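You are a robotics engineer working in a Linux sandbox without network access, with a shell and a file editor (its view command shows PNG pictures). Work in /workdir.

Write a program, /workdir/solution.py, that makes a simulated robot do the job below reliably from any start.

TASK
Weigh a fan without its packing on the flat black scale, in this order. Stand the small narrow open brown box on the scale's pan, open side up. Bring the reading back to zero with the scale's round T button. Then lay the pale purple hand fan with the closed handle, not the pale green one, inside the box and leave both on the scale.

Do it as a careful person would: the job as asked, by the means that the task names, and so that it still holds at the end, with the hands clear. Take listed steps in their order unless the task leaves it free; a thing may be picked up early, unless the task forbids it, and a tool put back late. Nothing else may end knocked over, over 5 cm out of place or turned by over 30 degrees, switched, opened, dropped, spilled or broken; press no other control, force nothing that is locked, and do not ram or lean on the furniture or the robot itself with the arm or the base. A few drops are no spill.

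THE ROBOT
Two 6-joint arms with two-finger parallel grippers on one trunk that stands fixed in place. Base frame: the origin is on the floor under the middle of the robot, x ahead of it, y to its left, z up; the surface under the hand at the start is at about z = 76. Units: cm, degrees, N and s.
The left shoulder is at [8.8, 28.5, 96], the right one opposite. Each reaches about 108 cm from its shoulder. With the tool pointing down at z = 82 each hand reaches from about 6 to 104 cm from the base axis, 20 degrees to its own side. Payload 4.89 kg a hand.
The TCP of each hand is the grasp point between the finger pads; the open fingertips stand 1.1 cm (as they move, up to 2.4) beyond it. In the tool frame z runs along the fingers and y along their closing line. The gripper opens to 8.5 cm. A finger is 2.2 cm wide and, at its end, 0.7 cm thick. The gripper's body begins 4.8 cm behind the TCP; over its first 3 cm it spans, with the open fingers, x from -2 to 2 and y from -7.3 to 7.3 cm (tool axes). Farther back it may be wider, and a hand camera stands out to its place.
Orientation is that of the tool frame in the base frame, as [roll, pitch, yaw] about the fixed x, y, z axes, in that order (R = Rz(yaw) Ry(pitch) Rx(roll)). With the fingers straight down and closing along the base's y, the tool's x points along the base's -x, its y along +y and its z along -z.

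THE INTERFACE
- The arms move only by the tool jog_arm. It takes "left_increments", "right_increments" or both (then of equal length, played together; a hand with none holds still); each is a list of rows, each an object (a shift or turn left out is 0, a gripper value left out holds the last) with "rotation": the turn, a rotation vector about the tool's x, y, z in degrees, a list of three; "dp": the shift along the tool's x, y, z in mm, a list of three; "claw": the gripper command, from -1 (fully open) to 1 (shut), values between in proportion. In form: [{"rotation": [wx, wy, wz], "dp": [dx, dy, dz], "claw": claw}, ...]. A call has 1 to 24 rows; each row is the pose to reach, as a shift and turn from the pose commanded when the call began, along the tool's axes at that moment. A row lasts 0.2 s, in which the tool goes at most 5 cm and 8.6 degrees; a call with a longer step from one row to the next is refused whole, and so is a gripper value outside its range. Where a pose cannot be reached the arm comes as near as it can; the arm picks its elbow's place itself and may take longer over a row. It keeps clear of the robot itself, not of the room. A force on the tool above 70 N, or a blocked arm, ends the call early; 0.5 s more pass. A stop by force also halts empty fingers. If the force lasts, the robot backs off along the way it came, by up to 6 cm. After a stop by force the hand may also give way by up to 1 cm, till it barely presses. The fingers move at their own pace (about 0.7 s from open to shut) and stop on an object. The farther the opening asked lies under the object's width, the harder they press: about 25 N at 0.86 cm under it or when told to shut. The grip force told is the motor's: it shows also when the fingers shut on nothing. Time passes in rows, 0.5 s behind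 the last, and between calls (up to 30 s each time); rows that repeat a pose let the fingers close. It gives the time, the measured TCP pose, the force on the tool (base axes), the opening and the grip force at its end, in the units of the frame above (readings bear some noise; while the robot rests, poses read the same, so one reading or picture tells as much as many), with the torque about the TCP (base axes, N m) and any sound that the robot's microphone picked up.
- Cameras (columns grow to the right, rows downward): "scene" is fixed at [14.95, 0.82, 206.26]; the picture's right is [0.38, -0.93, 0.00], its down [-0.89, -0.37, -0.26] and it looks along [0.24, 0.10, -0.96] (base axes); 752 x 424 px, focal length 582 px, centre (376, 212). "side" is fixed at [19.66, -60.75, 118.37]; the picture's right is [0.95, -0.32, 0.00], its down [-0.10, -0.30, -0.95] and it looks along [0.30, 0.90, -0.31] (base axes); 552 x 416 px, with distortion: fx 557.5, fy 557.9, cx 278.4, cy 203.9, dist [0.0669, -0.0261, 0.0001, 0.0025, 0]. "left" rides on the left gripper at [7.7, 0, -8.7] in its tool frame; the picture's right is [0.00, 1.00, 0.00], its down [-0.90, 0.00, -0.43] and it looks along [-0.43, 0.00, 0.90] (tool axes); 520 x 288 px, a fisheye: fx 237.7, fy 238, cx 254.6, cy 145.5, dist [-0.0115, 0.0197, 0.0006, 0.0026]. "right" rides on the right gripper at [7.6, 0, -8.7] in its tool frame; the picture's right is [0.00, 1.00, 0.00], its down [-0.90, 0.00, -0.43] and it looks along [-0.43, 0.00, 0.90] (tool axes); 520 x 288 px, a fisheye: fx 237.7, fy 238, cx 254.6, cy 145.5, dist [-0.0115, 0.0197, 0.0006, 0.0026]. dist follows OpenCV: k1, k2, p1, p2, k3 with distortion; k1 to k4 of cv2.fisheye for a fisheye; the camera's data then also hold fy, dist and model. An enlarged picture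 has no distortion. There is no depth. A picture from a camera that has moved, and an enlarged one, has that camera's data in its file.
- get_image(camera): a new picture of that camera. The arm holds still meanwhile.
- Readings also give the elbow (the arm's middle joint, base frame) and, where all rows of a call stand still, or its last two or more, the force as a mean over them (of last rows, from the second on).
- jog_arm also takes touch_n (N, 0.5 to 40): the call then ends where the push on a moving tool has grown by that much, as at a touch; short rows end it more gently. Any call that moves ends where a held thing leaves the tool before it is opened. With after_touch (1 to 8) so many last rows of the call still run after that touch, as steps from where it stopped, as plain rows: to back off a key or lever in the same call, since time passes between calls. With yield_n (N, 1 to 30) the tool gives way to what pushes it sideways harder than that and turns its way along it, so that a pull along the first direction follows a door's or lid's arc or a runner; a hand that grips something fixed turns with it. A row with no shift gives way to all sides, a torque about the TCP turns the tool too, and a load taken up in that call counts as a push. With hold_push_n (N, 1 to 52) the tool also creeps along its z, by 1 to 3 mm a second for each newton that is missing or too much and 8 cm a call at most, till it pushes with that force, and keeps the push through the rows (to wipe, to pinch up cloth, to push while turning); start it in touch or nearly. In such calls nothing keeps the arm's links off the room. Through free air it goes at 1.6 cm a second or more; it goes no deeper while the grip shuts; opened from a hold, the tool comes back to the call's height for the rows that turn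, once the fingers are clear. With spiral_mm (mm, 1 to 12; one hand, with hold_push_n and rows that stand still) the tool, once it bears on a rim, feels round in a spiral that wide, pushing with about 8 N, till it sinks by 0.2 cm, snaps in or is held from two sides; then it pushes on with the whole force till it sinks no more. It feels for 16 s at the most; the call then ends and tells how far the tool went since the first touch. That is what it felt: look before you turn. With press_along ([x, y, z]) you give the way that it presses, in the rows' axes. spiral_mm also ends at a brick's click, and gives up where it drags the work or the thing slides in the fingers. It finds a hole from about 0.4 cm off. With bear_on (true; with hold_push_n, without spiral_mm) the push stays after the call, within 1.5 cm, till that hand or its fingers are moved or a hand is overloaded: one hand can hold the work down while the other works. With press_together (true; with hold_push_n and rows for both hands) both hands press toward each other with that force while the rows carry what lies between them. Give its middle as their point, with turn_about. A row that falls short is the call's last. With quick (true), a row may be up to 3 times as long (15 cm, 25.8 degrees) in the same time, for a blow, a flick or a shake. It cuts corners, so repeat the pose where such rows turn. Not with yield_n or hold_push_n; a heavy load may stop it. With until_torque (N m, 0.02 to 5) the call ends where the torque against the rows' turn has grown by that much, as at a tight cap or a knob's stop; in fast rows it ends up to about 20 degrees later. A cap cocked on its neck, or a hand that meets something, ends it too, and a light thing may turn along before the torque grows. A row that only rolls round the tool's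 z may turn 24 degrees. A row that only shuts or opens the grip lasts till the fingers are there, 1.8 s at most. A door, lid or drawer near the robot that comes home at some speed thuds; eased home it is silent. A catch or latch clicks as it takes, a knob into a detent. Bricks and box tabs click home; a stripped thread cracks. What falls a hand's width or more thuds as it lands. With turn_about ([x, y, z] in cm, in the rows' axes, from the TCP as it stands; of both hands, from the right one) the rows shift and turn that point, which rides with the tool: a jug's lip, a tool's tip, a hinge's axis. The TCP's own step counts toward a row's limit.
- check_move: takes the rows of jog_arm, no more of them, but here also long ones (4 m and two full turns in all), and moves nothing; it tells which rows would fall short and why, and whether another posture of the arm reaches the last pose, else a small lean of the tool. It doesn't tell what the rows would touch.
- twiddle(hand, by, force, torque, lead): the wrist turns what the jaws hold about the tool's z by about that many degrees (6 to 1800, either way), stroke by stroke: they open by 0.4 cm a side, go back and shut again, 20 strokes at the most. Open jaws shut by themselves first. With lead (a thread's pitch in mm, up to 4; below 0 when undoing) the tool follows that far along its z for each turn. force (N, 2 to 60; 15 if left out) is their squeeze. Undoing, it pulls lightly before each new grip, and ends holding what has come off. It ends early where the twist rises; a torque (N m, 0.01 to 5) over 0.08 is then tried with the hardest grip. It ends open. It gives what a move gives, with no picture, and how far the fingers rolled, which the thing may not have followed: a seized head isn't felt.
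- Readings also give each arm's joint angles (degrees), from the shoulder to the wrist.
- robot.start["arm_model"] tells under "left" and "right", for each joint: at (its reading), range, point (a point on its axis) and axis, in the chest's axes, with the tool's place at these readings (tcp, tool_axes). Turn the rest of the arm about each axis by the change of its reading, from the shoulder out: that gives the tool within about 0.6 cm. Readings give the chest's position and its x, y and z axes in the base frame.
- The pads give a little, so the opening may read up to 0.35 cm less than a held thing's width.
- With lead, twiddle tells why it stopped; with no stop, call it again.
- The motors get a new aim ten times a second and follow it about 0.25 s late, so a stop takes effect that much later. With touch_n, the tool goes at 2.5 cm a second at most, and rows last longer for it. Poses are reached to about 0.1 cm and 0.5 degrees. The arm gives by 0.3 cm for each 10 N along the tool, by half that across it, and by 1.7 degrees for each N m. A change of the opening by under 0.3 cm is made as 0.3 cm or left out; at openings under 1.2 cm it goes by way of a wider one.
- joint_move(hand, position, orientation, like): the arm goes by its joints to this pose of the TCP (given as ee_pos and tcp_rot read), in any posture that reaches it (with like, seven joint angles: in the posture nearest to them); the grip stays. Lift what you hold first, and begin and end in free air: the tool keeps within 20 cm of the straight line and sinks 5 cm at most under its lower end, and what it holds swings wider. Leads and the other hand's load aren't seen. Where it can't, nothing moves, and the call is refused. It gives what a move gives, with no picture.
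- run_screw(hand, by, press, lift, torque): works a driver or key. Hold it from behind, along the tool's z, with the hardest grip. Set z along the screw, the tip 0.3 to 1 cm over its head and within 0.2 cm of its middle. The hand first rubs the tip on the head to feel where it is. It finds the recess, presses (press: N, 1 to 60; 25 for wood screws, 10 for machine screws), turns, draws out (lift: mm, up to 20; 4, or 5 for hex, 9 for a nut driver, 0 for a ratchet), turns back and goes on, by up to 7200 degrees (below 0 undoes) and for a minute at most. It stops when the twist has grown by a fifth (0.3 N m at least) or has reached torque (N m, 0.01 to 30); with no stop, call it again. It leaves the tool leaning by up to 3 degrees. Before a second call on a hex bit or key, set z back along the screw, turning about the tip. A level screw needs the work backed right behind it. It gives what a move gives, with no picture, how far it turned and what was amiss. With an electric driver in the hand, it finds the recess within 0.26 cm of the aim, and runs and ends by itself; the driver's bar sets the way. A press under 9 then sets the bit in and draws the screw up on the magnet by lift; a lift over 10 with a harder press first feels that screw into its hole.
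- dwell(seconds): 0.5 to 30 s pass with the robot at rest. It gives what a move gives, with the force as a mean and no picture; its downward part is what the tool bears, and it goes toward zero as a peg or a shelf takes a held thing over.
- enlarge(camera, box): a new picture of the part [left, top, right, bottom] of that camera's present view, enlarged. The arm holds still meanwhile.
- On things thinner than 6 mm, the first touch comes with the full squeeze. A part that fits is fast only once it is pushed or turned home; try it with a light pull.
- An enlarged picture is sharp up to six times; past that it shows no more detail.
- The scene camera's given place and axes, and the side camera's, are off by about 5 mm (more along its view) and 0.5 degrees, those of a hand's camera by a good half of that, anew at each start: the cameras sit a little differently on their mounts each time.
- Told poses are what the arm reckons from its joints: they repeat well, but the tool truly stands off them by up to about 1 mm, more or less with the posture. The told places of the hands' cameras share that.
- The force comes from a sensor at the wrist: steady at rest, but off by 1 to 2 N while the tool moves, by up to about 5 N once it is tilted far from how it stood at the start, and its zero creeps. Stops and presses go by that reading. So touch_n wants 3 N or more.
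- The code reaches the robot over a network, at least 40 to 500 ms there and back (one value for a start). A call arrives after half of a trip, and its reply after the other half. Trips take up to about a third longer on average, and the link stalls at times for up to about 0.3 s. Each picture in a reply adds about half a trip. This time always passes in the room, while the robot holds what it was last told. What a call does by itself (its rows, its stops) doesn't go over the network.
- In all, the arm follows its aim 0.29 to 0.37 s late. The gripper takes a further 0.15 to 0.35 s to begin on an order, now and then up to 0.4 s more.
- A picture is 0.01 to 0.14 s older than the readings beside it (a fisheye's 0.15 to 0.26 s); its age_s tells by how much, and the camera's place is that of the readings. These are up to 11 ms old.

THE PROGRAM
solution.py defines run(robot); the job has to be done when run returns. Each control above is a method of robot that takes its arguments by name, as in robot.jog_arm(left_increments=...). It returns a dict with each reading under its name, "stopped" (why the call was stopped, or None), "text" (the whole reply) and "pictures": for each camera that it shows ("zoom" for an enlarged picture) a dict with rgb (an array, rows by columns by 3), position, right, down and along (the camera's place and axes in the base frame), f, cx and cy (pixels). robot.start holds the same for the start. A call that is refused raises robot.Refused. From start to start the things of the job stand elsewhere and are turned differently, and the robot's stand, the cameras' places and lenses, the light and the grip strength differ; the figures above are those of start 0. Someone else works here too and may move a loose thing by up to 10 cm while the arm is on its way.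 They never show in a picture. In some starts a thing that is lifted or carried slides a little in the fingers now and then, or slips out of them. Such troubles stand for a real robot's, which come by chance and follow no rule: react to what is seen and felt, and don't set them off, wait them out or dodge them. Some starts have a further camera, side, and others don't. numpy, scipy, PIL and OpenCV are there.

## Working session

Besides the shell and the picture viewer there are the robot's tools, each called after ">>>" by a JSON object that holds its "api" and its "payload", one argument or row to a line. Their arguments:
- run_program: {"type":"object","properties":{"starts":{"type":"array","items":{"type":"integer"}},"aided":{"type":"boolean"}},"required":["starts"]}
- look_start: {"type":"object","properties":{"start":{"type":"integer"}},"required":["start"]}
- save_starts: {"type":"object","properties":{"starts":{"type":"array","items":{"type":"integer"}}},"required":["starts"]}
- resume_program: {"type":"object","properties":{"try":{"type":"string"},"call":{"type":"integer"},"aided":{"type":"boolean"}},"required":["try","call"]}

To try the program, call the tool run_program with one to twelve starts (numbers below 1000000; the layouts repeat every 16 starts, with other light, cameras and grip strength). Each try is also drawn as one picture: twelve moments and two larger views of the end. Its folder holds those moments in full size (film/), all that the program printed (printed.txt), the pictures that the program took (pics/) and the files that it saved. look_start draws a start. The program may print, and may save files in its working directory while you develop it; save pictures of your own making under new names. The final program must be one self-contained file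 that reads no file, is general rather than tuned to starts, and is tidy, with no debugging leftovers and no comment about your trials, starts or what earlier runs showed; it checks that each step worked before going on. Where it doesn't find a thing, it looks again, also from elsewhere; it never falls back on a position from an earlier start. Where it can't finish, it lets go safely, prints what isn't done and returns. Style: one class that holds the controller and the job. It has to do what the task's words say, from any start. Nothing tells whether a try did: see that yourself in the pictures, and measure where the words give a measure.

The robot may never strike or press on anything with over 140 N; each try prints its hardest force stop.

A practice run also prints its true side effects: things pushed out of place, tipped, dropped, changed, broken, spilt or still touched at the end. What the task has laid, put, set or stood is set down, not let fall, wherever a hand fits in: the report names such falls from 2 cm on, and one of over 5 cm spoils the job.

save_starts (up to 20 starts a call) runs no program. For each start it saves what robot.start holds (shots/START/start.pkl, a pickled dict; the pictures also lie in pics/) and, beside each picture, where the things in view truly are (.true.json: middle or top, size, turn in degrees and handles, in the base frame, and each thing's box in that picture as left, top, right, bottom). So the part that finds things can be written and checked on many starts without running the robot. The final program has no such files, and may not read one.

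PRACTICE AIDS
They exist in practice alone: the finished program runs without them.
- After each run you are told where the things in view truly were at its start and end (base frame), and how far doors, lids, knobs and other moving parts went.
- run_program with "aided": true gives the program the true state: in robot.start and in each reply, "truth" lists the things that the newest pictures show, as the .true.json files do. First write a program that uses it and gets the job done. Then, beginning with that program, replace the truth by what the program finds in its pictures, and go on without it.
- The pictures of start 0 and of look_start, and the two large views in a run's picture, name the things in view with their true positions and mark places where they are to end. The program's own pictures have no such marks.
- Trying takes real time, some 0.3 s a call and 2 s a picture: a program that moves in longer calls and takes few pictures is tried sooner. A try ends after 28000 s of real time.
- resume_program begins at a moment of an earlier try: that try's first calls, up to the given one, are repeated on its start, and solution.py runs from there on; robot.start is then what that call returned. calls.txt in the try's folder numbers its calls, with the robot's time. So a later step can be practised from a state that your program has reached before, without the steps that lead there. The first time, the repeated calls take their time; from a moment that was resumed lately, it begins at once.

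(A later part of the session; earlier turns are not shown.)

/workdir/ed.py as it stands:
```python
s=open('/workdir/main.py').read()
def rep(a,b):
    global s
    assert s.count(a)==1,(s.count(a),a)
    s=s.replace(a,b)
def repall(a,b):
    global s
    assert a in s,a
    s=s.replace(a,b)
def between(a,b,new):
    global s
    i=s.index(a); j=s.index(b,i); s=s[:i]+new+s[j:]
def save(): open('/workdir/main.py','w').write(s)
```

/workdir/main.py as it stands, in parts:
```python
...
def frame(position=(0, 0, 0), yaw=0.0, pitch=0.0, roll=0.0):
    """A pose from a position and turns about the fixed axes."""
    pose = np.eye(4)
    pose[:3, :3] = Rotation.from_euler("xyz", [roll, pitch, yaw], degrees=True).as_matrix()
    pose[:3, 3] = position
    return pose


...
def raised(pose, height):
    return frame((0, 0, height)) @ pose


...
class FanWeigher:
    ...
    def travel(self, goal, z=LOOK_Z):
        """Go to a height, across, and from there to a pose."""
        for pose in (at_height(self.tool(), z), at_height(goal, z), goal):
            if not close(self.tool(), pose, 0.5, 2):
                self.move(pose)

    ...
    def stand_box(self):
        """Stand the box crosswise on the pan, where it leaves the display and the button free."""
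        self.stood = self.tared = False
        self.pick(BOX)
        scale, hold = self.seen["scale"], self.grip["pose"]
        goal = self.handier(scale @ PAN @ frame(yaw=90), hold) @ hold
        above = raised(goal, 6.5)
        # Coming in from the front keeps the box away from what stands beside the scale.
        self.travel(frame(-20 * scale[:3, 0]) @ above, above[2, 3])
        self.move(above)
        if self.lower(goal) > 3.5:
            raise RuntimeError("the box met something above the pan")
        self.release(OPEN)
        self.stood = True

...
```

```bash
cd /workdir && python summ.py 025 | cut -c1-600
```

```text
20 DROP3 [68.8,-5.0,81.3],-180.0,0 [71.0,12.6,79.2],-176.0,0 F.99 B1.00 o.75 S1.00 cB.94 L0.02 F.98 B1.00 o.78 S.99 cS.94 L-0.28 z.94/115 cF.95 h.96t6 h.95t3 cB.98 L0.63 F.71 F.88 B1.00 o1.94 S.99 z.58/153
21 DROP6 [67.2,-6.8,81.3],0.0,0 [64.7,0.4,88.0],-135.0,0 F.32 F.39 F.16 TUMBF0.71 t1 B.98 o.94 S1.00 cF.98 L0.15 ASIDE F.94 B.94 o.80 S.99 cB.96 L0.09 F.98 B1.00 o.83 S.99 cS.95 L-0.17 z.94/132 cF1.00 h.97t1 h.95t3 cB.99 L0.23 F.58 F.86 B1.00 o1.87 S1.00 z.58/142
22 DROP1 [70.9,-4.4,81.3],0.0,0 [71.0,-3.7,81.4],-89.0,0 F.72 F.89 B1.00 o1.70 S.97 z.58/163
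23 DROP3 [65.8,-0.1,81.3],-180.0,0 [65.8,-0.1,93.3],-89.0,0 L0.06 ASIDE F.89 B1.00 o.85 S.99 z.93/76 cF.99 h.97t1 h.96t1 cB.98 L0.19 F.72 F.84 F.84 TUMBF0.80 t0 B1.00 o1.65 S.89 z.60/73
24 DROP10 [65.9,-9.6,81.3],-3.0,0 [66.1,-8.8,84.5],-102.0,26 F.43 F.59 F.50 TUMBF0.73 t26 B.96 o1.45 S.99 cF.88 L0.22 ASIDE F.89 B1.00 o.81 S1.00 z.93/67 cF.99 h.96t1 h.97t1 cB.98 L0.20 F.70 F.89 B1.00 o1.74 S.98 z.59/127
25 S1.00 T.96 F.95 B1.00 o.62 S1.00 !!confirm !!pick F.97 B1.00 o.63 S1.00 cB.90 L0.11 F.93 B1.00 o.85 S.99 cS.95 L-0.15 z.95/129 cF.94 h.98t0 h.95t1 cB.99 L0.11 F.67 F.88 B1.00 o1.63 S.99 z.59/145
26 S1.00 T.95 F.96 B1.00 o.66 S1.00 cB1.00 L0.10 F.98 B1.00 o.71 S1.00 cS.99 L-0.18 z.94/122 cF.95 h.96t1 h.93t1 cB.98 L0.10 F.68 F.86 B1.00 o1.71 S.99 z.59/135
```

```bash
cd /workdir && python summ.py 00 01 02 | grep -o "S[0-9.]* cB[0-9.]* L[-0-9.]*" | sed 's/.*L//' | sort -n | tail -12 | tr '\n' ' '; python - <<'E'
from ed import *
rep('''        above = raised(goal, 6.5)
        # Coming in from the front keeps the box away from what stands beside the scale.
        self.travel(frame(-20 * scale[:3, 0]) @ above, above[2, 3])
''','''        above = raised(goal, 4.2)
        # From the front the box can come in low, away from what stands beside the scale.
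        self.travel(frame(-20 * scale[:3, 0]) @ above, above[2, 3] + 2.3)
''')
save()
E
cp main.py old/main_v9.py; cp main.py solution.py; python -c "import solution"; awk 'length>100' solution.py; grep -n "open(\|pickle\|truth\|imwrite" solution.py; sed -n '/def pick/,$p' solution.py
```

```text
0.06 0.09 0.10 0.10 0.11 0.11 0.13 0.24 0.59 0.60 0.72 1.27     def pick(self, thing):
        """Grip a located thing from as nearly above as can be, after a last look from close by."""
        pose = self.seen[thing["name"]]
        grip = max(thing["grips"], key=lambda option: tilt_of(pose @ option["pose"])
                   - abs(self.wrist(pose @ option["pose"])) / 100)
        self.travel(pose @ grip["pose"] @ frame((0, 0, -7)))
        self.picture()
        goal = self.confirm(thing) @ grip["pose"]
        self.move(goal @ frame((0, 0, -4)))
        if not self.move(goal, 0.5, touch=4):
            raise RuntimeError(f"the fingers met something on their way to the {thing['name']}")
        self.fingers(grip["width"] - thing["squeeze"])
        if abs(self.gap() - grip["width"]) > 0.4:
            raise RuntimeError(f"the fingers didn't close on the {thing['name']}")
        self.held, self.grip, self.in_hand = thing, grip, inv(grip["pose"])

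    def release(self, margin=0.45):
        """Open the fingers by a margin and draw them back."""
        self.held = None
        self.fingers(self.gap() + margin)
        self.move(self.tool() @ frame((0, 0, -5)), 0.6)

    def leave_box(self):
        """Let go of the fan. If a wedged finger lifts the box, set that back and rock free."""
        down = self.tool()
        self.release()
        for _ in range(3):
            standing, _ = self.settle(self.picture(), BOX, self.seen["box"], 1.2)
            if standing > 0.4:
                break
            print("Trouble: the box didn't stay in place as the fingers left it.")
            for height, roll in ((0.5, 0), (0.5, -6), (1, 6), (1.5, -6), (2, 6), (2.5, 0), (5, 0)):
                self.move(raised(down, height) @ frame(roll=roll), 0.6, touch=4)
        self.fingers(OPEN)

    def fan_in_hand(self):
        """Measure how the fan hangs in the fingers; gives the tool's pose over a level fan."""
        fan = self.fit([self.picture()], FAN, self.seen["purple fan"], range(6), 2)
        if self.support([self.view], FAN, fan) < 0.55 or tilt_of(fan) > 7:
            raise RuntimeError("the fan has slid too far in the fingers")
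        self.seen["purple fan"], self.in_hand = fan, inv(self.tool()) @ fan
        return inv(frame(transform(fan, (0, 0, 3)) - (0, 0, 3), yaw_of(fan))) @ self.tool()

    def free_spot(self):
        """An empty place on the mat, if possible between the scale and the working arm."""
        wish = transform(self.seen["scale"], (-24, 18, 0))
        view, points = self.top_view(self.picture("scene"), "not mat", frame(wish), 45, 45, 1)
        room = cv2.distanceTransform(np.uint8(view < 0.5), cv2.DIST_L2, 5)
        merit = np.minimum(room, 13) - 0.1 * norm(points - wish, axis=-1)
        return points[np.unravel_index(np.argmax(merit), merit.shape)]

    def set_aside(self):
        """Put what is held down on the mat; a tipped thing so that it rocks toward upright."""
        thing, roll = self.held, self.grip["roll"]
        carry_z = max(self.tool()[2, 3], CLEAR_Z)
        self.move(at_height(self.tool(), carry_z))
        spot = self.free_spot()
        lean = frame(roll=roll - TOPPLE * np.sign(roll)) @ inv(frame(thing["middle"]))
        goals = [resting(thing, frame(spot, yaw) @ lean, BENCH_Z) @ self.grip["pose"]
                 for yaw in (0, 180)]
        # A leaning tool should point to the left, which keeps the wrist high above the bench.
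        goal = max(goals, key=lambda tool: tool[1, 2] - abs(self.wrist(tool)) / 360)
        self.travel(raised(goal, 6), carry_z)
        self.lower(goal)
        self.release(OPEN)

    def let_go(self):
        """Get the hand empty and up, clear of everything."""
        if self.held:
            self.set_aside()
        elif self.gap() < OPEN - 0.2:
            self.release()
            self.fingers(OPEN)
        self.hover(self.tool()[:3, 3], yaw_of(self.tool()))

    # ---------------------------------------------------------------- the job

    def prepare(self):
        """Park the idle hand, find the scale and calibrate the hand camera on it."""
        self.move(at_height(self.tool(IDLE_HAND), PARKED[2]), hand=IDLE_HAND)
        self.move(pointing_down(PARKED, 0), hand=IDLE_HAND)
        self.overview = self.picture("scene")
        self.locate_scale()
        self.calibrate()

    def survey(self):
        """See where the three things are now. Ends with the scale in view."""
        self.seen["purple fan"] = next(self.sightings(FAN))
        self.seen["box"] = self.find_opening(next(self.sightings(BOX)))
        scale = next(self.sightings(SCALE))
        same_way = scale[:3, 0] @ self.seen["scale"][:3, 0] > 0
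        self.seen["scale"] = scale if same_way else scale @ HALF_TURN

    def box_on_pan(self):
        """Whether the box stands open side up, crosswise in the middle of the pan."""
        box = inv(self.seen["scale"] @ PAN) @ self.seen["box"]
        return norm(box[:3, 3]) < 2.2 and tilt_of(box) < 6 and abs(box[0, 0]) < 0.3

    def fan_in_box(self):
        fan = transform(inv(self.seen["box"]) @ self.seen["purple fan"], np.vstack(FAN["parts"]))
        return np.all(abs(fan) < BOX["parts"][0].max(0) + 0.5)

    def fan_on_mat(self):
        fan = self.seen["purple fan"]
        return tilt_of(fan) < 5 and fan[2, 3] < BENCH_Z + 1

    def stand_box(self):
        """Stand the box crosswise on the pan, where it leaves the display and the button free."""
        self.stood = self.tared = False
        self.pick(BOX)
        scale, hold = self.seen["scale"], self.grip["pose"]
        goal = self.handier(scale @ PAN @ frame(yaw=90), hold) @ hold
        above = raised(goal, 4.2)
        # From the front the box can come in low, away from what stands beside the scale.
        self.travel(frame(-20 * scale[:3, 0]) @ above, above[2, 3] + 2.3)
        self.move(above)
        if self.lower(goal) > 3.5:
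            raise RuntimeError("the box met something above the pan")
        self.release(OPEN)
        self.stood = True

    def tare(self):
        """Press the T button with the shut fingers, and see that the reading is zero."""
        finger = pointing_down((0, 0, self.fingertips(0)), 0)
        press = self.handier(self.seen["scale"] @ frame(self.button), finger) @ finger
        self.travel(raised(press, 8), CLEAR_Z)
        self.picture()
        self.confirm(SCALE)
        self.fingers(0)
        self.move(raised(press, 1.5))
        self.lower(press, force=6, step=0.15)
        self.move(raised(press, 10))
        self.fingers(OPEN)
        self.picture()
        if not self.reads_zero():
            raise RuntimeError("the reading didn't go back to zero")
        self.tared = True

    def lay_fan(self):
        """Hold the fan by its head, line it up over the box and lower it to the box's floor."""
        self.pick(FAN)
        box = self.seen["box"]
        carry_z = box[2, 3] + BOX_HEIGHT + 3.5 + self.grip["pose"][2, 3]
        self.move(at_height(self.tool(), carry_z))
        head = frame((-FAN["middle"][0], 0, BOX["floor"]))
        hold = head @ self.fan_in_hand()
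        self.move(at_height(self.handier(box, hold) @ hold, carry_z))
        hold = head @ self.fan_in_hand()
        box = self.handier(self.confirm(BOX), hold)
        self.move(at_height(box @ hold, carry_z))
        if not self.move(raised(box @ hold, 3.2), 0.5, touch=4):
            raise RuntimeError("the fan met the rim of the box")
        # With the handle against its end of the box, an upright finger fits in behind the head.
        goal = box @ frame((1.15, 0, 0)) @ hold
        self.move(raised(goal, 3.2), 0.3)
        if self.lower(goal) > 1.5:
            raise RuntimeError("the fan didn't reach the floor of the box")
        self.leave_box()

    def advance(self):
        """Look at the bench and take the step that it calls for."""
        if self.camera_shift is None:
            self.prepare()
        self.survey()
        if not (self.fan_on_mat() or self.fan_in_box()):
            self.pick(FAN)
            self.set_aside()
        elif tilt_of(self.seen["box"]) > 40:
            self.to_do = STEPS
            self.pick(BOX)
            self.set_aside()
        elif not (self.stood and self.box_on_pan()):
            self.to_do = STEPS
            self.stand_box()
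        elif not self.fan_in_box():
            self.to_do = STEPS[1:]
            if not (self.tared and self.reads_zero()):
                self.tare()
            self.to_do = STEPS[2:]
            self.lay_fan()
        elif self.reads_zero():
            raise RuntimeError("the scale doesn't show the fan's weight")
        else:
            self.to_do = []

    def run(self):
        """Do the job, and end with the hand empty and clear whether it is done or not."""
        troubles = Counter()
        for rounds_left in range(ROUNDS, -1, -1):
            try:
                self.let_go()
                if not self.to_do or not rounds_left or PATIENCE in troubles.values():
                    break
                self.advance()
            except (RuntimeError, self.robot.Refused) as trouble:
                print(f"Trouble: {trouble}.")
                troubles[str(trouble)] += 1
        print(f"Not done: {'; '.join(self.to_do)}." if self.to_do else "Done.")


def run(robot):
    FanWeigher(robot).run()
```

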